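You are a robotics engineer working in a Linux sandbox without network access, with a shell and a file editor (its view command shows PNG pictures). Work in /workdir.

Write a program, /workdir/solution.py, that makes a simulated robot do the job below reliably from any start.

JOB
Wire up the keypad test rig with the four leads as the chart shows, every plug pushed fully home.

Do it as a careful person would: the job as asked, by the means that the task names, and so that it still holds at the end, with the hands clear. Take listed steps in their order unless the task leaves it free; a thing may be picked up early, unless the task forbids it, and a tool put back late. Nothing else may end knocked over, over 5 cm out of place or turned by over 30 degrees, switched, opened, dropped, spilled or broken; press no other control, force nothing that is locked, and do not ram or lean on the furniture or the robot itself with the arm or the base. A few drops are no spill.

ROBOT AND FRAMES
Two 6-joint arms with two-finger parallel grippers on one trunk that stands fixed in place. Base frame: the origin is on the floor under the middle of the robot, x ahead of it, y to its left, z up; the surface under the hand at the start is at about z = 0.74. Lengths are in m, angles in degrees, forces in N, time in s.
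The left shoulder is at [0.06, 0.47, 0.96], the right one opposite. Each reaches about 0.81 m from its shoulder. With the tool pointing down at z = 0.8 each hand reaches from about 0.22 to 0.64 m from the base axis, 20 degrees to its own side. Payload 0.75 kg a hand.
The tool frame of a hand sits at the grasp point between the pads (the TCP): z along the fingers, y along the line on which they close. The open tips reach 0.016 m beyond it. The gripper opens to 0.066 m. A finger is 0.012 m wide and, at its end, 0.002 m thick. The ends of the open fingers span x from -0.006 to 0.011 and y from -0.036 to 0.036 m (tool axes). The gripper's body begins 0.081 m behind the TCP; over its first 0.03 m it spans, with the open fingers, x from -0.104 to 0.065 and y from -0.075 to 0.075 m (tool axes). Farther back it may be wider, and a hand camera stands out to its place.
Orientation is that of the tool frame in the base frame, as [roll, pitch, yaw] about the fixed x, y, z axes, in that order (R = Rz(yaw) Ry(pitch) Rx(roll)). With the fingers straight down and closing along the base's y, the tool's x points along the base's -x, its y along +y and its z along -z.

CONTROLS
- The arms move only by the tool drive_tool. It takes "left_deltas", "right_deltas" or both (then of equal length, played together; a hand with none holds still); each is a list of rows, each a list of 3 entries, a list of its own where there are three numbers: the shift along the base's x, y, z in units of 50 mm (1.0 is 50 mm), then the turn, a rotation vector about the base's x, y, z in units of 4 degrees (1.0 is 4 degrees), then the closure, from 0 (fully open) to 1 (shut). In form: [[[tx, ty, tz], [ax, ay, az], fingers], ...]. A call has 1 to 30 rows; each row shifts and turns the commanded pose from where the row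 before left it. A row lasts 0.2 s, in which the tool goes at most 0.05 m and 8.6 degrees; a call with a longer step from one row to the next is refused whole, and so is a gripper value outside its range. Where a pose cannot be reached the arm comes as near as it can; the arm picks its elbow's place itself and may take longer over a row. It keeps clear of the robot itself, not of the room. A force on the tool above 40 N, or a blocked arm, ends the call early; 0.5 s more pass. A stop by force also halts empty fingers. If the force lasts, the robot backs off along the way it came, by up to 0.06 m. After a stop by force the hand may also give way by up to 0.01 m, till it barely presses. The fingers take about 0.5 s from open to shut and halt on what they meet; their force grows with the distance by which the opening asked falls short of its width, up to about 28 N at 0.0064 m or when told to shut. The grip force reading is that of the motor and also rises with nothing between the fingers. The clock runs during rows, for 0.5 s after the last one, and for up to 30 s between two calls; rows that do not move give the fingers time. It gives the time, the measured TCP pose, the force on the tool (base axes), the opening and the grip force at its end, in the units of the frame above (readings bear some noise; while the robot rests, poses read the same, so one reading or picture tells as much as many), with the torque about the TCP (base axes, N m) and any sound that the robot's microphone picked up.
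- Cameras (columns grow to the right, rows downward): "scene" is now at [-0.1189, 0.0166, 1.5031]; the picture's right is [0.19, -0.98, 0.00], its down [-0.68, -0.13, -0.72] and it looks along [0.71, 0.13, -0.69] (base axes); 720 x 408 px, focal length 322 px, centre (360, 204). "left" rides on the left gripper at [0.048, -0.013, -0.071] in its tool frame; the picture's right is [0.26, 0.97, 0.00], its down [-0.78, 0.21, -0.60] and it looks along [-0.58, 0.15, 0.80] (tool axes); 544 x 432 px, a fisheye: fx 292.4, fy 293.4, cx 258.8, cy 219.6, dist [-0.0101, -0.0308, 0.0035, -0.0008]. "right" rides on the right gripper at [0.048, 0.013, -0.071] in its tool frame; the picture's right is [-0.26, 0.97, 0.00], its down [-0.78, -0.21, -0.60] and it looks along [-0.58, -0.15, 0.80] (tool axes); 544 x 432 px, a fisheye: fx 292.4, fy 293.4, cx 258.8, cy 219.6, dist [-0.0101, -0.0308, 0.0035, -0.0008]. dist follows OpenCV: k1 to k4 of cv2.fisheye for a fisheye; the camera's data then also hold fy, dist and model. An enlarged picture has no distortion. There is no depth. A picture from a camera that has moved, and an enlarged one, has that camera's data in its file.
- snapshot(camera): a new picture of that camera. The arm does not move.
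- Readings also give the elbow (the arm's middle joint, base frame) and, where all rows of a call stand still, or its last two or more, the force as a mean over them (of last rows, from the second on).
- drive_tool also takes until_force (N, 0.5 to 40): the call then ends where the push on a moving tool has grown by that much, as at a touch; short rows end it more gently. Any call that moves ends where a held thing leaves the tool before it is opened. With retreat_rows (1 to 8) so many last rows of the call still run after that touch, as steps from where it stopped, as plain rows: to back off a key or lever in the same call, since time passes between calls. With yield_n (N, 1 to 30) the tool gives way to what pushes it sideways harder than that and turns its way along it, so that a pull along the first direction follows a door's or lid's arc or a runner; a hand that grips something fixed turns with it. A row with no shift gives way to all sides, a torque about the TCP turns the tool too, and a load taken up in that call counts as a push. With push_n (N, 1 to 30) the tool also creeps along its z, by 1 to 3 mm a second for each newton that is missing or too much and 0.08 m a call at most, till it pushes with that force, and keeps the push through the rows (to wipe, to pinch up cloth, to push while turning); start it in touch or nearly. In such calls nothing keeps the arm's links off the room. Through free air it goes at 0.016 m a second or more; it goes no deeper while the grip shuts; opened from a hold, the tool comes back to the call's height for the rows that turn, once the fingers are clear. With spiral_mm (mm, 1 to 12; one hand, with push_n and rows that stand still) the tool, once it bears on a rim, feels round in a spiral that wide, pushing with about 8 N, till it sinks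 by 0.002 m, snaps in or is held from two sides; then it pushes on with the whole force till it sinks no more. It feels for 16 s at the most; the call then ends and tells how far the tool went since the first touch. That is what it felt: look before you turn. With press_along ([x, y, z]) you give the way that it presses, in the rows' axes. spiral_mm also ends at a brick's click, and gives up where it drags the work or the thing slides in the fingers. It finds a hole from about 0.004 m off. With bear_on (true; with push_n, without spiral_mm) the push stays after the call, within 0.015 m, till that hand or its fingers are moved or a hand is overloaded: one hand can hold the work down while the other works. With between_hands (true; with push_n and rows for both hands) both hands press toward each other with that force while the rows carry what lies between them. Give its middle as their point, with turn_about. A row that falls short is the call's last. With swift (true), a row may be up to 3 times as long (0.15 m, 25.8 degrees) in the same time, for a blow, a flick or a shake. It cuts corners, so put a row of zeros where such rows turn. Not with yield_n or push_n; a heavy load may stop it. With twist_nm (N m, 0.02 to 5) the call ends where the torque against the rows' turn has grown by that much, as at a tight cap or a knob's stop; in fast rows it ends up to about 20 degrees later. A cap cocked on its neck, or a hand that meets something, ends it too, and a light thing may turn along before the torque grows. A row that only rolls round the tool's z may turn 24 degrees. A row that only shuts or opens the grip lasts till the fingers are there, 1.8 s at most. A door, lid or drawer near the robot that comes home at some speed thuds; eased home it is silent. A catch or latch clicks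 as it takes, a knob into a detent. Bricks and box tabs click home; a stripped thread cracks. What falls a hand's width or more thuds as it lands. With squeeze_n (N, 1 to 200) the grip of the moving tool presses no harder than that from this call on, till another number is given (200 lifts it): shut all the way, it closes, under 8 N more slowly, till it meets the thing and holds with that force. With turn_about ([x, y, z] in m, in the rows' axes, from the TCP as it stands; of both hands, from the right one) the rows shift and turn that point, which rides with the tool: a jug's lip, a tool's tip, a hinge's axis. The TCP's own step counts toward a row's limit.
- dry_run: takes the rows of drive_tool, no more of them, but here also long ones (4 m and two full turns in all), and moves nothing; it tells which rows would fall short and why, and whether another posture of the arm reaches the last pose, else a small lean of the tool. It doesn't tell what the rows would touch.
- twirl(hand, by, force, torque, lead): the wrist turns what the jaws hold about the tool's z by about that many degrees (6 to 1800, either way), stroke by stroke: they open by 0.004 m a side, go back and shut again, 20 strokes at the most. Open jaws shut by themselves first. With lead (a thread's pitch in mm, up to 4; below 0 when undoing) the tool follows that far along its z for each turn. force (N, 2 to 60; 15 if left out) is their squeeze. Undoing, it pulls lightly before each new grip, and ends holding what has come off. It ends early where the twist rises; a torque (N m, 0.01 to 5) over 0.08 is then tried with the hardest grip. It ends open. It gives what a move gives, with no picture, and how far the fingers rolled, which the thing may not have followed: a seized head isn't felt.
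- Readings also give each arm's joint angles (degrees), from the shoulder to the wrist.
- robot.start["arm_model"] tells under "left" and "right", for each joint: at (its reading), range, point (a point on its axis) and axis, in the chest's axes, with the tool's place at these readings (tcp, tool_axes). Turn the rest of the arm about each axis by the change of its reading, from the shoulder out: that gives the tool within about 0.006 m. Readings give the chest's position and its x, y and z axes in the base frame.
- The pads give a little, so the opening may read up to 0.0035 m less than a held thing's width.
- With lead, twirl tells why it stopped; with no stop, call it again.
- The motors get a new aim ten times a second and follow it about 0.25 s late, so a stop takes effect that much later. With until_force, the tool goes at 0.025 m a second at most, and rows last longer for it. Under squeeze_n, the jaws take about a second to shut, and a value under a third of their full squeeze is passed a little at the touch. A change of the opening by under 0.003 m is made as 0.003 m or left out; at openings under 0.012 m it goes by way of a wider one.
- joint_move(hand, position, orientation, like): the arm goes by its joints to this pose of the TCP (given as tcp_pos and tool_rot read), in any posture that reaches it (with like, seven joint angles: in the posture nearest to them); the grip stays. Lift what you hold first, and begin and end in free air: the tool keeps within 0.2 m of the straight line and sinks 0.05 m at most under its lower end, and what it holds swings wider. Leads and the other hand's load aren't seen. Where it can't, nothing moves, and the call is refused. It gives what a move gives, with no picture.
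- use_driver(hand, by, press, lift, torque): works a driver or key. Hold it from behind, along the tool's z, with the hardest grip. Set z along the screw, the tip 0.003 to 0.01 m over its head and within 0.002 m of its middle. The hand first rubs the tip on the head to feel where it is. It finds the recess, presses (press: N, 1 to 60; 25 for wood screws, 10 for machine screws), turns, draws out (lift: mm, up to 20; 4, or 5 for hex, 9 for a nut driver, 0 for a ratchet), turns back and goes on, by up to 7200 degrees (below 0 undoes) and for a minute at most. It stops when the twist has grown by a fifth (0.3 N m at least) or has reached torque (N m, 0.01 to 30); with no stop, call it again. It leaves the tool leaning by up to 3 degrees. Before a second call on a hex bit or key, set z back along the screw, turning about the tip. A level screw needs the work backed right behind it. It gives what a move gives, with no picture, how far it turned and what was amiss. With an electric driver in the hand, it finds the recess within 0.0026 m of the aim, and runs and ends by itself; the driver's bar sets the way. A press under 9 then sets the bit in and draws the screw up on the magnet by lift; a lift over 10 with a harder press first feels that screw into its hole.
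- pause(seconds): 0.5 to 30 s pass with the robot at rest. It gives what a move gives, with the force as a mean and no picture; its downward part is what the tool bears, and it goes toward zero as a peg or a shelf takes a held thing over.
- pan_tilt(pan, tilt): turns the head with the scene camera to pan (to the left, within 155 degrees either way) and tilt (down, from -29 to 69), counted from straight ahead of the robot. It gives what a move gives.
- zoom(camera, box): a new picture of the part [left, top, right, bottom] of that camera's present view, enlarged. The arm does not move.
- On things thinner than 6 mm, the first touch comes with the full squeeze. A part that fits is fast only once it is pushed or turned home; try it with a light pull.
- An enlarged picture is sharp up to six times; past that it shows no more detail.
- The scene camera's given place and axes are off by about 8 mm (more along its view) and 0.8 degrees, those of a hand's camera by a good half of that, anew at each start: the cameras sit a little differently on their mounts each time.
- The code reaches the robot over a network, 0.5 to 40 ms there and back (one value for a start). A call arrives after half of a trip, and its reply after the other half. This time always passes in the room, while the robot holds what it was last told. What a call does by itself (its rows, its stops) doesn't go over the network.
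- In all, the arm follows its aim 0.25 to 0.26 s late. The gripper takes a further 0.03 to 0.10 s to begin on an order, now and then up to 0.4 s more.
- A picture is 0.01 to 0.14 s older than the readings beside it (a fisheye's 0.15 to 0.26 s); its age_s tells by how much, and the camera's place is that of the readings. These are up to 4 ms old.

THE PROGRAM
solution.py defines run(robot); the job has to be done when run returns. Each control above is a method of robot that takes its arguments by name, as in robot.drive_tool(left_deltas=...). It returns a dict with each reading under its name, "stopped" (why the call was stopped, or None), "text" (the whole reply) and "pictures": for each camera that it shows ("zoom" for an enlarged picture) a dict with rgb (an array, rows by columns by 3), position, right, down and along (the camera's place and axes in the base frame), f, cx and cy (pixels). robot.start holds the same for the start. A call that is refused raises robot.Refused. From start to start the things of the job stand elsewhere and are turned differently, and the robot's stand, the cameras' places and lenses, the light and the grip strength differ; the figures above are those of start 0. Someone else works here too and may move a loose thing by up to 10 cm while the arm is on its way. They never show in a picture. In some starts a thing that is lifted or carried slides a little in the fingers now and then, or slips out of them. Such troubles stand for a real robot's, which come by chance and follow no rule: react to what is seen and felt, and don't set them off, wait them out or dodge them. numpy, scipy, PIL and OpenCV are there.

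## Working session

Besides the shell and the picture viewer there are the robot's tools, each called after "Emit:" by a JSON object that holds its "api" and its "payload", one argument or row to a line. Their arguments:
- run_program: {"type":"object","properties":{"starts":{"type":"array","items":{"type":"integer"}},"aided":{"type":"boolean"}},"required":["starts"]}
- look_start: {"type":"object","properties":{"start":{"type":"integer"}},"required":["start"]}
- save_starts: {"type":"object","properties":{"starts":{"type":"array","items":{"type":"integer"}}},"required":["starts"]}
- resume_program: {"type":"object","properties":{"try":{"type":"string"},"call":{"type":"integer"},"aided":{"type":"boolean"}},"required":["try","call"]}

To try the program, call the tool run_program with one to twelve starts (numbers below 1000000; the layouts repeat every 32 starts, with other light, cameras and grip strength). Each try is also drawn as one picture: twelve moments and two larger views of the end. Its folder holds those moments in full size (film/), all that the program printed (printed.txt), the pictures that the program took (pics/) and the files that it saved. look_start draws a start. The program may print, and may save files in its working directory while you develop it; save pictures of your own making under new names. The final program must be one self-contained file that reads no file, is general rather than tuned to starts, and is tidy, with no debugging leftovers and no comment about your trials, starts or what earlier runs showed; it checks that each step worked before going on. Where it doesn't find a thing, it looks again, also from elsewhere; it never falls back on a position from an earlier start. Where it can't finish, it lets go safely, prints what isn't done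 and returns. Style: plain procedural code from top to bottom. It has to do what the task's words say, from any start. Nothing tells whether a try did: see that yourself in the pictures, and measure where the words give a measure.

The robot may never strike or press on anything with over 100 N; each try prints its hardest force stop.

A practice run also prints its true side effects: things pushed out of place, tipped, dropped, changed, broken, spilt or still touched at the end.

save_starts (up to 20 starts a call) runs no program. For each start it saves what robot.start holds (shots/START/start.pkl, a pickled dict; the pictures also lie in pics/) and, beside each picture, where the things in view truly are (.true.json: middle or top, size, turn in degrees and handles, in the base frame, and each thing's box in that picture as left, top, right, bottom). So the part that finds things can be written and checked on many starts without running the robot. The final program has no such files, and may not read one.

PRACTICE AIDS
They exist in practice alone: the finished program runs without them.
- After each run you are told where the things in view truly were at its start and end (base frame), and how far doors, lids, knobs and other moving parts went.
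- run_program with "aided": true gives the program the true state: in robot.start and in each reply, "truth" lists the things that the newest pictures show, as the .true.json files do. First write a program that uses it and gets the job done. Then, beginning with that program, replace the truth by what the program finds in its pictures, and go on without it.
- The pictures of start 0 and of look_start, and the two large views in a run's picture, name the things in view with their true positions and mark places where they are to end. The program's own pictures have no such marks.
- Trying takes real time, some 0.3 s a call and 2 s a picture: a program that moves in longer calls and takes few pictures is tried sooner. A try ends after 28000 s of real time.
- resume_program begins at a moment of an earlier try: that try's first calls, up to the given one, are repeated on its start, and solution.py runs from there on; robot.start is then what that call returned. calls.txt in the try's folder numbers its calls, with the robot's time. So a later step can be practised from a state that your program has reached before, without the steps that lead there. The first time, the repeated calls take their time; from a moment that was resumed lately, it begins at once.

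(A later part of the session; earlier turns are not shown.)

View /tmp/m.png

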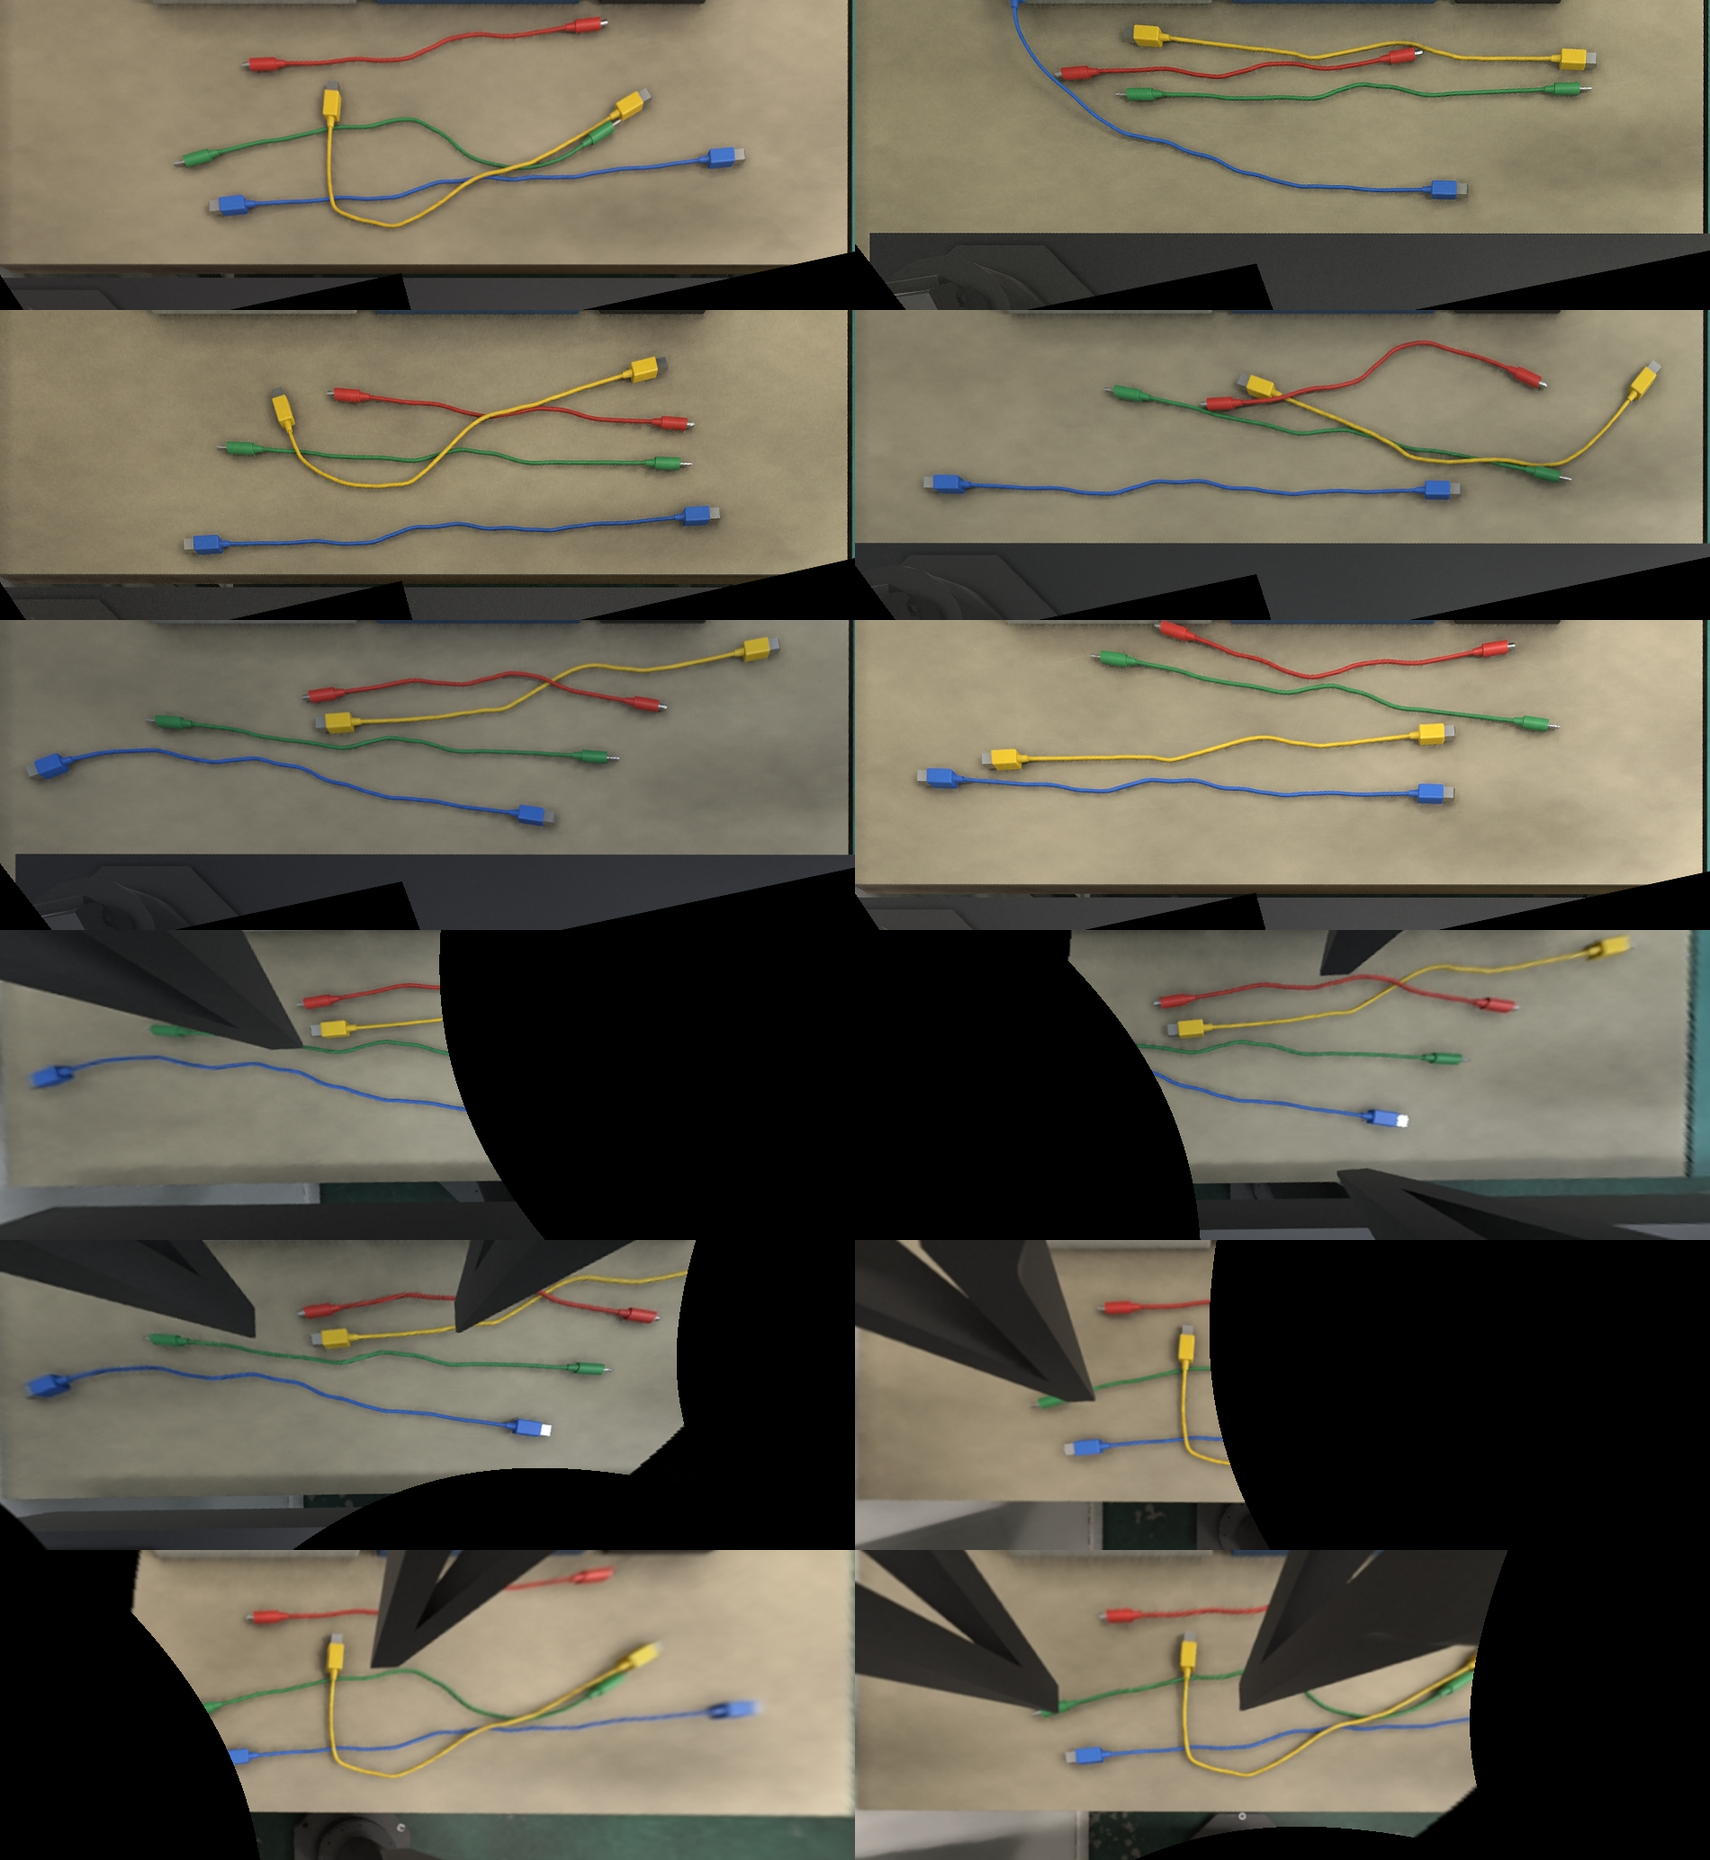

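```bash
cd /workdir/dev; wc -l p*.py; cat p1_vision.py p2_rig.py
```

```text
  221 p1_vision.py
  180 p2_rig.py
   72 p2b_bench.py
  166 p3_motion.py
  129 p4_setup.py
  183 p5_plan.py
   78 p6_plug.py
  129 p7_insert.py
  245 p8_job.py
 1403 total
import functools
import itertools

import cv2
import numpy as np
from scipy.optimize import least_squares
from scipy.spatial.transform import Rotation
from scipy.stats import theilslopes

TABLE_Z = 0.74
UP = np.array([0.0, 0.0, 1.0])
# Log chroma (red-green, blue-yellow) of each lead against the bench top.
HUES = {"red": (0.78, -0.34), "yellow": (0.11, -0.95), "green": (-0.56, 0.04), "blue": (-0.52, 0.96)}
# Plug frame: origin in the front of the body, x toward the tip, y across, z up.
PLUGS = {
    "red": dict(flat=False, half=(0.006, 0.006), pin=0.010, cable=0.32),
    "green": dict(flat=False, half=(0.006, 0.006), pin=0.014, cable=0.43),
    "yellow": dict(flat=True, half=(0.008, 0.0065), pin=0.013, cable=0.43),
    "blue": dict(flat=True, half=(0.008, 0.0065), pin=0.013, cable=0.5),
}
BODY, SLEEVE = 0.028, 0.010


def debug(*a, **k): HOOK[0](*a, **k)  # DEV
from dbg import pp, extra  # DEV
HOOK = [lambda *a, **k: None]  # DEV


def turn(vector):
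    return Rotation.from_rotvec(vector).as_matrix()


def turn_vector(matrix):
    return Rotation.from_matrix(matrix).as_rotvec()


def frame(rotation, origin):
    pose = np.eye(4)
    pose[:3, :3], pose[:3, 3] = rotation, origin
    return pose


def apply(pose, points):
    return np.asarray(points, float) @ pose[:3, :3].T + pose[:3, 3]


def inverse(pose):
    return frame(pose[:3, :3].T, -pose[:3, :3].T @ pose[:3, 3])


def nudged(pose, step):
    """The pose turned by step[:3] and shifted by step[3:] in its own axes."""
    return pose @ frame(turn(step[:3]), step[3:])


def camera_pose(picture):
    axes = np.column_stack([picture["right"], picture["down"], picture["along"]])
    u, _, vt = np.linalg.svd(axes)
    return frame(u @ vt, picture["position"])


def project(picture, points):
    """Pixels of points that are given in the camera's axes."""
    points = np.asarray(points, float)
    x, y, z = points[..., 0], points[..., 1], points[..., 2]
    if picture.get("model") == "fisheye":
        side = np.maximum(np.hypot(x, y), 1e-9)
        angle = np.arctan2(side, z)
        scale = angle * np.polyval([*picture["dist"][::-1], 1.0], np.minimum(angle, 1.3) ** 2) / side
    else:
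        scale = 1.0 / np.maximum(z, 1e-4)
    return np.stack([picture["cx"] - 0.5 + picture["f"] * x * scale,
                     picture["cy"] - 0.5 + picture.get("fy", picture["f"]) * y * scale], -1)


def sample(image, pixels):
    pixels = np.clip(pixels, -100, 5000).astype(np.float32)
    return cv2.remap(image, pixels[..., 0], pixels[..., 1], cv2.INTER_LINEAR)


def chroma(rgb, bench):
    level = np.log((np.asarray(rgb, np.float32) + 8) / (np.float32(bench) + 8))
    return np.stack([level[..., 0] - level[..., 1], level[..., 2] - (level[..., 0] + level[..., 1]) / 2], -1)


def colour_score(rgb, bench, colour):
    """About 1 on a lead of this colour, 0 or less on everything else."""
    hue = np.float32(HUES[colour])
    seen = chroma(rgb, bench)
    along = seen @ hue / (hue @ hue)
    across = np.abs(seen @ np.float32([hue[1], -hue[0]])) / (hue @ hue)
    return np.clip(along - 1.5 * np.maximum(across - 0.15 * np.maximum(along, 0) - 0.08, 0), 0, 1)


def pixel_ray(picture, u, v):
    """Direction of a pixel of an undistorted picture, in the camera's axes."""
    ray = np.array([(u + 0.5 - picture["cx"]) / picture["f"], (v + 0.5 - picture["cy"]) / picture["f"], 1.0])
    return ray / np.linalg.norm(ray)


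def ring(x, radius, count=32):
    angle = np.arange(count) * 2 * np.pi / count
    return np.stack([np.full(count, x), radius * np.cos(angle), radius * np.sin(angle)], -1)


def plug_shape(colour):
    """Convex parts of a plug: those whose outline counts (body, sleeve) and those that hide it (cable)."""
    half = PLUGS[colour]["half"]
    if PLUGS[colour]["flat"]:
        rounding = 0.0016
        ball = np.array([[x, y, z] for x in range(3) for y in range(3) for z in range(3) if x + y + z], float)
        corner = np.array([BODY / 2, *half]) + rounding * (ball / np.linalg.norm(ball, axis=1, keepdims=True) - 1)
        body = np.vstack([corner * [a, b, c] for a in (-1, 1) for b in (-1, 1) for c in (-1, 1)]) - [BODY / 2, 0, 0]
    else:
        body = np.vstack([ring(0, half[0] - 0.0002), ring(-0.0002, half[0]),
                          ring(0.0005 - BODY, half[0]), ring(-BODY, half[0] - 0.0005)])
    end = -BODY - SLEEVE
    return [body, np.vstack([ring(-BODY, 0.00385), ring(end, 0.003)])], [np.vstack([ring(end, 0.0024), ring(end - 0.01, 0.004)])]


FINGER = np.array([-0.00295, 0.00707, 0.00168, -0.342, 0.193, 0.095, 0.461])


def finger_slice(gap, side, back):
    front, rear, thick, to_front, to_rear, to_inner, to_outer = FINGER
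    return [[x, side * (gap / 2 + y), 0.016 - back] for x in (front + to_front * back, rear + to_rear * back)
            for y in (to_inner * back, thick + to_outer * back)]


def finger_shape(gap):
    """Convex parts of the fingers in the tool frame: their ends, and what lies behind these."""
    return [[np.array(finger_slice(gap, side, a) + finger_slice(gap, side, b)) for side in (-1, 1)]
            for a, b in ((0.0, 0.025), (0.022, 0.068))]


def outline(picture, shape, pose, spacing):
    """Points of a shape that lie on its outline in the picture, and the outward normals there."""
    parts = shape[0] + shape[1]
    pixels = [project(picture, apply(pose, part)).astype(np.float32) for part in parts]
    hulls = [cv2.convexHull(p, returnPoints=False).ravel() for p in pixels]
    points, normals = [], []
    for k in range(len(shape[0])):
        corners, flat = parts[k][hulls[k]], pixels[k][hulls[k]]
        edges = np.roll(flat, -1, 0) - flat
        lengths = np.linalg.norm(edges, axis=1) + 1e-6
        ends = np.cumsum(lengths)
        for s in np.arange(0, min(ends[-1], 600 * spacing), spacing):
            i = np.searchsorted(ends, s)
            share = 1 - (ends[i] - s) / lengths[i]
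            at = tuple(float(v) for v in flat[i] + share * edges[i])
            if all(cv2.pointPolygonTest(pixels[j][hulls[j]], at, True) < -spacing / 2
                   for j in range(len(parts)) if j != k):
                points.append(corners[i] + share * (corners[(i + 1) % len(corners)] - corners[i]))
                normals.append(np.array([edges[i][1], -edges[i][0]]) / lengths[i])
    return np.reshape(points, (-1, 3)), np.reshape(normals, (-1, 2))


def find_edges(rgb, score, pixels, normals, reach):
    """Along each normal, where the score drops; and whether it does so clearly."""
    steps = np.arange(-reach - 4, reach + 5)
    lines = pixels[:, None] + steps[None, :, None] * normals[:, None]
    drop = cv2.filter2D(sample(score, lines), -1, np.float32([[1, 1, 1, 1, 0, -1, -1, -1, -1]]) / 4)
    best = (drop[:, 4:-4] * (1 - 0.3 * np.abs(steps[4:-4]) / reach)).argmax(1) + 4
    change = np.linalg.norm(np.gradient(sample(rgb, lines), axis=1), axis=2)
    weight = change ** 3 * (np.abs(np.arange(len(steps)) - best[:, None]) <= 3) + 1e-9
    found = pixels + ((weight * steps).sum(1) / weight.sum(1))[:, None] * normals
    inside = (found > 4).all(1) & (found < np.array(rgb.shape[1::-1]) - 5).all(1)
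    return found, (drop[np.arange(len(pixels)), best] > 0.25) & inside


def fit_shape(picture, score, shape, guess, sigma, reaches=(0.003, 0.0015, 0.0008, 0.0005)):
    """Pose of a shape in the camera from its outline, and the share of the outline that fits."""
    rgb = cv2.GaussianBlur(picture["rgb"].astype(np.float32), (0, 0), 0.8)
    score = cv2.GaussianBlur(score, (0, 0), 0.8)
    step, share = np.zeros(6), 0.0
    per_metre = picture["f"] / np.linalg.norm(guess[:3, 3])
    for reach in reaches:
        pose = nudged(guess, step)
        points, normals = outline(picture, shape, pose, max(2.0, 0.0005 * per_metre))
        if len(points) < 12:
            return guess, 0.0
        found, clear = find_edges(rgb, score, project(picture, apply(pose, points)), normals,
                                  max(2, int(reach * per_metre)))
        if clear.sum() < 10:
            return guess, 0.0

        def miss(trial):
            return ((project(picture, apply(nudged(guess, trial), points)) - found) * normals).sum(1)[clear] / per_metre

        soft = max(reach / 4, 0.00012)

        def costs(trial):
            misses = miss(trial) / soft
            return np.r_[np.sign(misses) * np.sqrt(np.log1p(misses ** 2)) * soft / 0.0003, trial / sigma]

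        step = least_squares(costs, step, x_scale=[0.05] * 3 + [0.001] * 3).x
        share = (np.abs(miss(step)) < max(0.0004, 1.2 / per_metre)).sum() / len(points)
    return nudged(guess, step), share


def silhouette(picture, parts, pose):
    mask = np.zeros(picture["rgb"].shape[:2], np.uint8)
    for part in parts:
        hull = cv2.convexHull(np.clip(project(picture, apply(pose, part)), -2000, 3000).astype(np.float32))
        cv2.fillConvexPoly(mask, np.round(hull).astype(np.int32), 1)
    return mask


def spot_shape(picture, score, shape, guess):
    """The guess swung about the camera to where the score shows the shape best, and how well it does."""
    filled, hidden = [silhouette(picture, parts, guess)[::2, ::2] for parts in shape]
    if filled.sum() < 20:
        return guess, 0.0
    margin = max(2, int(0.0015 * picture["f"] / np.linalg.norm(guess[:3, 3])))
    around = cv2.dilate(filled, cv2.getStructuringElement(cv2.MORPH_ELLIPSE, (2 * margin + 1,) * 2)) > (filled | hidden)
    x, y, w, h = cv2.boundingRect(filled | around)
    kernel = (filled / filled.sum() - 0.7 * around / around.sum())[y:y + h, x:x + w].astype(np.float32)
    match = cv2.filter2D(np.clip(score[::2, ::2] / 0.6, 0, 1), -1, kernel, borderType=cv2.BORDER_CONSTANT)
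    _, best, _, at = cv2.minMaxLoc(match)
    swing = np.cross(pixel_ray(picture, 2 * (x + w // 2), 2 * (y + h // 2)), pixel_ray(picture, 2 * at[0], 2 * at[1]))
    return frame(guess[:3, :3], turn(swing) @ guess[:3, 3]), best
from p1_vision import *

# Rig frame: origin on the fixture's front, midway along its row of sockets; x into the boxes, z up.
SOCKET_HEIGHT = 0.045
SOCKETS = {"A": 0.328, "B": 0.276, "C": 0.224, "TRIG": 0.172, "ROWS": 0.078, "COLS": 0.026,
           "START": -0.026, "LAMP": -0.078, "5 V": -0.169, "12 V": -0.221}
SOCKET_RADIUS = {"TRIG": 0.0022, "START": 0.0022, "LAMP": 0.0034, "5 V": 0.0034, "12 V": 0.0034}
# Middle, width, top, paint, ink, and the print (text, left, right, top, bottom in mm from the middle).
BOXES = [
    (0.250, 0.230, 0.079, (155, 158, 150), (35, 35, 33),
     [("MATRIX", -70.2, -5, 73.2, 60.8), ("TESTER", 0.4, 70.1, 73.2, 60.8), ("", -57.5, 57.5, 54.4, 34.1),
      ("A", -83, -73, 27.5, 16.6), ("B", -30.7, -20.8, 27.5, 16.6), ("C", 21, 30.8, 27.5, 16.6),
      ("TRIG", 60.2, 95.3, 27.5, 16.6)]),
    (0.0, 0.230, 0.056, (45, 78, 120), (200, 200, 195),
     [("KEYPAD", -77.9, -5.3, 49, 35.6), ("FIXTURE", 1.6, 78.2, 49, 35.6), ("ROWS", -98.7, -56.7, 27.3, 16.7),
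      ("COLS", -46.3, -5.3, 27.5, 16.5), ("START", 5.1, 47.6, 27.1, 17.1), ("LAMP", 57.5, 99.4, 27.5, 16.5)]),
    (-0.195, 0.120, 0.067, (52, 52, 54), (200, 200, 195),
     [("LAMP", -49.2, -10.1, 57.4, 46.5), ("SUPPLY", -5.7, 49.2, 57.4, 46.5), ("5", -37.3, -29.4, 27.5, 16.3),
      ("V", -24.9, -14.6, 27.5, 16.3), ("12", 11.1, 27.4, 27.5, 16.1), ("V", 31.9, 42.2, 27.5, 16.1)]),
]
BOX_DEPTH = 0.13
TEXEL = 0.0005
FACE_CORNER = np.array([0.415, 0.125])
FACE_SIZE = (420, 1440)
# Places of the sockets on the chart, in widths of its blue panel from that panel's middle.
CHART_DOTS = [-1.445, -1.22, -0.99, -0.76, -0.342, -0.116, 0.116, 0.342, 0.74, 0.973]


def texel(y, z):
    return (FACE_CORNER - [y, z]) / TEXEL


def face_point(texels):
    texels = np.asarray(texels, float)
    return np.concatenate([np.zeros_like(texels[..., :1]), FACE_CORNER - texels * TEXEL], -1)


def face_view(picture, rig):
    """The picture as it falls on the plane of the box fronts; rig is the rig's pose in the camera."""
    rows, columns = np.mgrid[:FACE_SIZE[0], :FACE_SIZE[1]]
    return sample(picture["rgb"], project(picture, apply(rig, face_point(np.stack([columns, rows], -1)))))


def detail(rgb, blur=1.0):
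    grey = np.log(cv2.cvtColor(rgb, cv2.COLOR_RGB2GRAY).astype(np.float32) + 25)
    return cv2.GaussianBlur(grey, (0, 0), blur) - cv2.GaussianBlur(grey, (0, 0), 6)


def sketch_faces():
    """A drawing of the three box fronts, and the patches (column, row, half width, half height) with print."""
    fine = 4
    image = np.full((FACE_SIZE[0] * fine, FACE_SIZE[1] * fine, 3), (120, 115, 98), np.uint8)
    patches = []

    def at(y, z):
        return tuple(int(v) for v in np.round((texel(y, z) + 0.5) * fine))

    for middle, width, lid, paint, ink, words in BOXES:
        cv2.rectangle(image, at(middle + width / 2, lid), at(middle - width / 2, -SOCKET_HEIGHT), paint, -1)
        for text, left, right, top, bottom in words:
            (u0, v0), (u1, v1) = at(middle - left / 1000, top / 1000), at(middle - right / 1000, bottom / 1000)
            glyphs = np.zeros((160, 700), np.uint8) if text else np.ones((1, 1), np.uint8)
            if text:
                cv2.putText(glyphs, text, (20, 120), cv2.FONT_HERSHEY_SIMPLEX, 4, 1, 15)
            x, y, w, h = cv2.boundingRect(glyphs)
            image[v0:v1, u0:u1][cv2.resize(glyphs[y:y + h, x:x + w], (u1 - u0, v1 - v0)) > 0] = ink
            patches.append(np.array([u0 + u1, v0 + v1, u1 - u0 + 8 * fine, v1 - v0 + 8 * fine]) // (2 * fine))
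    for name, y in SOCKETS.items():
        for rim, paint in ((0.0007, (150, 150, 145)), (0.0, (35, 33, 28))):
            if name in SOCKET_RADIUS:
                cv2.circle(image, at(y, 0), round((SOCKET_RADIUS[name] + rim) / TEXEL * fine), paint, -1)
            else:
                cv2.rectangle(image, at(y + 0.0064 + rim, 0.0044 + rim), at(y - 0.0064 - rim, -0.0044 - rim), paint, -1)
        patches.append(np.array([*np.round(texel(y, 0)), *((12, 12) if name in SOCKET_RADIUS else (19, 15))], int))
    return cv2.resize(image, FACE_SIZE[::-1], interpolation=cv2.INTER_AREA), np.array(patches)


def likeness(seen, known, patch, reach):
    """How well a patch of the known face fits the seen one, for each shift up to reach texels."""
    u, v, w, h = patch
    window = cv2.getRectSubPix(seen, (int(2 * (w + reach) + 1), int(2 * (h + reach) + 1)), (float(u), float(v)))
    window = window + np.random.default_rng(0).normal(0, 0.002, window.shape).astype(np.float32)
    return cv2.matchTemplate(window, known[v - h:v + h + 1, u - w:u + w + 1], cv2.TM_CCOEFF_NORMED)


def peak(scores):
    """Height of the highest point and its offset from the middle; height 0 if it lies on the border."""
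    _, best, _, (u, v) = cv2.minMaxLoc(scores)
    if not (0 < u < scores.shape[1] - 1 and 0 < v < scores.shape[0] - 1):
        return 0.0, np.zeros(2)
    fraction = [0.5 * (a - b) / min(a - 2 * best + b, -1e-9)
                for a, b in ((scores[v, u - 1], scores[v, u + 1]), (scores[v - 1, u], scores[v + 1, u]))]
    return best, np.array([u, v]) + fraction - (np.array(scores.shape[::-1]) - 1) / 2


def match_face(picture, rig, known, patches, reach, least, blur):
    """Points of the rig that the picture shows, with their pixels."""
    height, width = picture["rgb"].shape[:2]
    pixels = project(picture, apply(rig, face_point(patches[:, :2])))
    patches = patches[((pixels > 0) & (pixels < [width, height])).all(1)]
    seen = detail(face_view(picture, rig), blur)
    maps = [likeness(seen, known, patch, reach) for patch in patches]
    if reach > 20 and maps:
        votes = sum(cv2.dilate(np.maximum(m - 0.5, 0) ** 2, np.ones((7, 7))) for m in maps)
        u, v = cv2.minMaxLoc(cv2.GaussianBlur(votes, (0, 0), 3))[3]
        near = np.hypot(*(np.mgrid[:2 * reach + 1, :2 * reach + 1] - np.array([v, u])[:, None, None])) < 12
        maps = [m - np.float32(0.5) * ~near for m in maps]
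    peaks = [peak(m) for m in maps]
    found = [(patch[:2], patch[:2] + shift) for patch, (best, shift) in zip(patches, peaks) if best > least]
    found = np.reshape(found, (-1, 2, 2))
    return face_point(found[:, 0]), project(picture, apply(rig, face_point(found[:, 1])))


def fit_faces(pictures, guess, sigma, known, patches, reaches, least, blur=1.0):
    """Pose of the rig in a camera from the print on the box fronts, and the rig's points that agree with it."""
    step = np.zeros(6)

    def pose(trial):
        return frame(turn(trial[:3]), trial[3:]) @ guess

    for reach in reaches:
        matches = [match_face(picture, pose(step), known, patches, reach, least, blur) for picture in pictures]
        points = np.vstack([m[0] for m in matches])
        if len(points) < 3:
            return guess, points[:0]

        def miss(trial):
            return np.vstack([(project(picture, apply(pose(trial), p)) - pixels) / picture["f"]
                              * np.linalg.norm(apply(guess, p), axis=1, keepdims=True)
                              for picture, (p, pixels) in zip(pictures, matches)])

        soft = 0.0002 + 0.00004 * reach

        def costs(trial):
            misses = miss(trial).ravel() / soft
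            return np.r_[np.sign(misses) * np.sqrt(np.log1p(misses ** 2)) * 1.5, trial / sigma]

        step = least_squares(costs, step, x_scale=[0.02] * 3 + [0.002] * 3).x
    return pose(step), points[np.linalg.norm(miss(step), axis=1) < 0.0008]


def spot_rig(picture, sketch):
    """Rough place of the rig in the base frame from a wide picture, and how well it fits."""
    (u0, v0), (u1, v1) = texel(0.375, 0.08).astype(int), texel(-0.265, -0.05).astype(int)
    shrink = 6
    drawing = cv2.resize(sketch[v0:v1, u0:u1], None, fx=1 / shrink, fy=1 / shrink, interpolation=cv2.INTER_AREA)
    camera = camera_pose(picture)
    best, place = 0.0, None
    for x in np.arange(0.34, 0.72, 0.02):
        rows, columns = np.mgrid[-12:drawing.shape[0] + 12, :480] * TEXEL * shrink
        top = TABLE_Z + SOCKET_HEIGHT + face_point([u0, v0])[2]
        plane = np.stack([np.full(rows.shape, x), 0.8 - columns, top - rows], -1)
        view = sample(picture["rgb"], project(picture, apply(inverse(camera), plane)))
        _, score, _, (u, v) = cv2.minMaxLoc(cv2.matchTemplate(view, drawing, cv2.TM_CCOEFF_NORMED))
        if score > best:
            ray = plane[v, u] - face_point([u0, v0]) - camera[:3, 3]
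            best, place = score, camera[:3, 3] + ray * (TABLE_Z + SOCKET_HEIGHT - camera[2, 3]) / ray[2]
    return place, best


def chart_wiring(picture, rig):
    """The two sockets that the chart joins with each colour, or None if it can't be read."""
    rows, columns = np.mgrid[-200:100, -300:300] * 0.001
    plane = np.stack([0.28 - 0.26 * rows, 0.04 - columns, 0.21 - 0.97 * rows], -1)
    view = sample(picture["rgb"], project(picture, apply(rig, plane)))
    paper = np.percentile(view[200:260, 200:400].reshape(-1, 3), 70, axis=0) * [1.02, 1.0, 0.88]
    blue = (colour_score(view, paper, "blue") > 0.4).astype(np.uint8)
    blue = cv2.morphologyEx(cv2.morphologyEx(blue, cv2.MORPH_CLOSE, np.ones((5, 5))), cv2.MORPH_OPEN, np.ones((9, 9)))
    count, _, stats, _ = cv2.connectedComponentsWithStats(blue)
    if count < 2:
        return None
    x, y, w, h, _ = stats[1 + stats[1:, 4].argmax()]
    wiring = {colour: [] for colour in HUES}
    for name, dot in zip(SOCKETS, CHART_DOTS):
        stub = cv2.getRectSubPix(view, (21, 9), (float(x + w * (0.5 + dot)), float(y + h + 0.06 * w)))
        scores = {colour: np.median(colour_score(stub, paper, colour).max(1)) for colour in HUES}
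        colour = max(scores, key=scores.get)
        if scores[colour] > 0.4:
            wiring[colour].append(name)
    return wiring if all(len(ends) == 2 for ends in wiring.values()) else None
```

```bash
cd /workdir/dev; cat p2b_bench.py p3_motion.py
```

```text
from p2_rig import *

# The map of the bench has a cell for each mm: rows run back from the box fronts, columns from left to right.
MAP_CORNER = np.array([0.0, 0.53])
MAP_SIZE = (345, 950)
CELL = 0.001


def map_cell(points):
    """Column and row of points of the rig frame."""
    return ((MAP_CORNER - np.asarray(points)[..., :2]) / CELL)[..., ::-1]


def map_point(column, row):
    """The point of the rig frame, at half a plug's height over the bench, that a cell shows."""
    return np.stack([MAP_CORNER[0] - row * CELL, MAP_CORNER[1] - column * CELL, 0 * row + 0.008 - SOCKET_HEIGHT], -1)


def bench_map(pictures, rig):
    """The bench from above, put together from pictures of one camera; rig is the rig's pose in that camera."""
    points = apply(rig, map_point(*np.mgrid[:MAP_SIZE[0], :MAP_SIZE[1]][::-1]))
    view, best = np.zeros((*MAP_SIZE, 3), np.uint8), np.full(MAP_SIZE, 1.0)
    for picture in pictures:
        pixels = project(picture, points)
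        off_centre = np.abs(2 * pixels / picture["rgb"].shape[1::-1] - 1).max(2)
        nearer = off_centre < best
        view[nearer], best[nearer] = sample(picture["rgb"], pixels)[nearer], off_centre[nearer]
    return view


def lead_scores(view, bench):
    scores = {colour: colour_score(cv2.GaussianBlur(view, (0, 0), 0.7), bench, colour) for colour in HUES}
    strongest = np.max(list(scores.values()), axis=0)
    for score in scores.values():
        score[(score < strongest) | (view.max(2) < 0.3 * max(bench))] = 0
        score[:5] = 0
    return scores


def find_plugs(score, colour):
    """Poses in the rig frame of up to two plugs that lie on the bench, with how well each shows."""
    lead = np.clip((score - 0.15) / 0.4, 0, 1)
    rows, columns = np.mgrid[-30:31, -30:31] * CELL
    half = PLUGS[colour]["half"][0]
    headings = np.radians(np.arange(0, 360, 10))
    fits = []
    for heading in headings:
        along = -rows * np.cos(heading) - columns * np.sin(heading)
        across = np.abs(rows * np.sin(heading) - columns * np.cos(heading))
        zones = [(0.55, (np.abs(along) < 0.012) & (across < half - 0.001) & (across > 0.002)),
                 (0.2, (np.abs(along) < 0.012) & (across <= 0.002)),
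                 (0.25, (along < -0.016) & (along > -0.026) & (across < 0.002)),
                 (-0.4, (np.abs(along) < 0.014) & (across > half + 0.004) & (across < half + 0.008)),
                 (-0.2, (along < -0.018) & (along > -0.026) & (across > 0.0065) & (across < 0.01)),
                 (-0.4, (along > 0.018) & (along < 0.028) & (across < half))]
        kernel = sum(weight * zone / zone.sum() for weight, zone in zones).astype(np.float32)
        fits.append(cv2.filter2D(lead, -1, kernel, borderType=cv2.BORDER_CONSTANT))
    fits, plugs = np.array(fits), []
    best = fits.max(0)
    for _ in range(2):
        near_top = np.maximum(fits - best.max() + 0.06, 0)
        _, quality, _, (column, row) = cv2.minMaxLoc(best)
        if quality < 0.55:
            break
        k, r, c = np.nonzero(near_top)
        same = ((np.hypot(r - row, c - column) < 8) & (np.cos(headings[k] - headings[fits[:, row, column].argmax()]) > 0))
        weight = near_top[k, r, c] * same
        axes = turn(UP * np.angle(weight @ np.exp(1j * headings[k])))
        middle = map_point(weight @ c / weight.sum(), weight @ r / weight.sum())
        plugs.append((frame(axes, middle + axes[:, 0] * BODY / 2), quality))
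        cv2.circle(best, (column, row), 16, 0.0, -1)
    return plugs
from p2b_bench import *

OPEN_GAP = 0.066
FINGERS_DOWN = np.diag([-1.0, 1.0, -1.0])
JOINTS = [0, 1, 3, 4, 5, 6]
STIFFNESS = np.array([115, 210, 300, 50, 50, 40])  # N m / rad
SHOULDER = np.array([0.06, 0.47, 0.96])
ARM_LENGTH = 0.606
WRIST = np.array([0.0, 0.0, -0.2])  # in the tool frame
AHEAD = np.array([1.0, 0.0, 0.0])
state = {}


def call(control, **arguments):
    reply = getattr(state["robot"], control)(**arguments)
    state["calls"] = state.get("calls", 0) + 1  # DEV
    if "truth" in reply and reply.get("pictures"): state["truth"] = reply["truth"]  # DEV
    if "left_tcp_pos" in reply:
        state["reading"] = reply
    return reply


def read_pose(hand="left"):
    reading = state["reading"]
    return frame(Rotation.from_euler("xyz", reading[hand + "_tool_rot"], degrees=True).as_matrix(),
                 reading[hand + "_tcp_pos"])


def as_read(pose, bias):
    """What the arm reads when the tool is at a pose of the rig frame; bias holds the turn and the shift between them."""
    return frame(bias[:3, :3] @ pose[:3, :3], pose[:3, 3] + bias[:3, 3])


def tool_pose():
    """The tool in the rig frame."""
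    pose, bias = read_pose(), state["bias"]
    return frame(bias[:3, :3].T @ pose[:3, :3], pose[:3, 3] - bias[:3, 3])


def learn_bias(pose):
    """Sets the bias from the pose in the rig frame at which the tool is seen to be."""
    read = read_pose()
    state["bias"] = frame(read[:3, :3] @ pose[:3, :3].T, read[:3, 3] - pose[:3, 3])


def hand_camera():
    return tool_pose() @ inverse(state["mount"])


def tool_force():
    return np.array(state["reading"]["left_contact_force"])


def finger_gap():
    return state["reading"]["left_finger_gap"]


def arm_pose(changes):
    """The tool's pose by the arm's model with the joints turned on by so many rad, and its Jacobian."""
    model, angles = state["robot"].start["arm_model"]["left"], state["reading"]["left_joint angles"]
    link, axes, points = frame(np.eye(3), state["reading"]["chest position"]), [], []
    for joint, change in zip(JOINTS, changes):
        axis, point = np.array(model["axis"][joint]), np.array(model["point"][joint])
        axes.append(link[:3, :3] @ axis)
        points.append(apply(link, point))
        swing = turn(axis * (np.radians(angles[joint] - model["at"][joint]) + change))
        link = link @ frame(swing, point - swing @ point)
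    tool = frame(link[:3, :3], apply(link, model["tcp"]))
    return tool, np.vstack([np.cross(axes, tool[:3, 3] - points).T, np.transpose(axes)])


def wind_up(load):
    """How far the command has to lie beyond the tool for the soft joints to put this force and torque on it."""
    tool, jacobian = arm_pose(np.zeros(6))
    return difference(tool, arm_pose(jacobian.T @ load / STIFFNESS)[0])


def difference(start, goal):
    return np.r_[goal[:3, 3] - start[:3, 3], turn_vector(goal[:3, :3] @ start[:3, :3].T)]


def shifted(pose, shift):
    return frame(pose[:3, :3], pose[:3, 3] + shift)


def aim(heading, tilt, roll=0.0):
    """Tool axes with the fingers tilted toward a heading and closing across it (degrees)."""
    return Rotation.from_euler("ZXY", [heading, roll, -tilt], degrees=True).as_matrix() @ FINGERS_DOWN


def aim_angles(pose, around=0.0):
    """Heading, tilt and roll of the tool, with the heading within half a turn of a given one."""
    heading, roll, tilt = Rotation.from_matrix(pose[:3, :3] @ FINGERS_DOWN).as_euler("ZXY", degrees=True)
    return np.array([(heading - around + 180) % 360 - 180 + around, -tilt, roll])


def posture(pose):
    """Bearing and distance of the wrist from the shoulder, and how far the tool bends down from the forearm."""
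    x, y, z = offset = apply(pose, WRIST) - SHOULDER
    radius, distance = np.hypot(x, y), np.linalg.norm(offset)
    forearm = np.arccos(min(1.0, distance / ARM_LENGTH)) - np.arctan2(z, radius)
    tool = np.arctan2(-pose[2, 2], pose[:2, 2] @ offset[:2] / radius)
    return np.degrees(np.arctan2(y, x)), distance, np.degrees(tool - forearm)


def path(start, goal, pace):
    """Poses up to the goal, at most pace metres apart; the tilt gives way where the wrist would stretch and flip."""
    first, last = (aim_angles(pose, posture(pose)[0]) for pose in (start, goal))
    count = int(max(np.linalg.norm(goal[:3, 3] - start[:3, 3]) / pace, np.abs(last - first).sum() / 6)) + 1
    poses = []
    for share in np.arange(1, count + 1) / count:
        angles, place = first + share * (last - first), start[:3, 3] + share * (goal[:3, 3] - start[:3, 3])
        while angles[1] > 0 and posture(frame(aim(*angles), place))[2] < 5:
            angles[1] -= 1
        poses.append(frame(aim(*angles), place))
    return poses


def drive(steps, hand="left", **options):
    """Plays steps (shift in m, turn in rad) with the hand's present closure."""
    rows = []
    for step in np.array(steps, float):
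        parts = int(max(np.linalg.norm(step[:3]) / 0.045, np.degrees(np.linalg.norm(step[3:])) / 8)) + 1
        rows += [[(step[:3] / parts / 0.05).tolist(), (np.degrees(step[3:]) / parts / 4).tolist(), state["closure"]]] * parts
    for first in range(0, len(rows), 30):
        reply = call("drive_tool", **{hand + "_deltas": rows[first:first + 30]}, **options)
        if reply["stopped"]:
            debug("STOP", reply["stopped"][:90])
            break
    return reply


def rest(rows):
    return [np.zeros(6)] * rows


def travel(*goals, pace=0.025, hand="left"):
    """Moves the hand through poses of the base frame, reckoned from its reading; tells whether nothing stopped it."""
    poses = [read_pose(hand)]
    for goal in goals:
        poses += path(poses[-1], goal, pace)
    return not drive(list(map(difference, poses, poses[1:])) + rest(2), hand)["stopped"]


def move(*goals, pace=0.025):
    """The same for poses of the rig frame."""
    return travel(*(as_read(goal, state["bias"]) for goal in goals), pace=pace)


def want_gap(gap):
    state["closure"] = float(np.clip(1 - gap / OPEN_GAP, 0, 1))


def set_gap(gap):
    want_gap(gap)
    drive(rest(3))


def close_up(camera, point, half):
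    """An enlarged picture that shows half metres around a point given in the camera's axes."""
    lens = state["lens"][camera]
    size = np.array(lens["rgb"].shape[1::-1])
    extent = lens["f"] * half / np.linalg.norm(point) * (size / size[1] if camera == "scene" else np.ones(2))
    extent = np.minimum(extent * max(1.0, size[0] / 12 / extent[0]), size / 2)
    middle = np.clip(project(lens, point), extent, size - extent)
    return call("zoom", camera=camera, box=np.r_[middle - extent, middle + extent].round(1).tolist())["pictures"]["zoom"]
```

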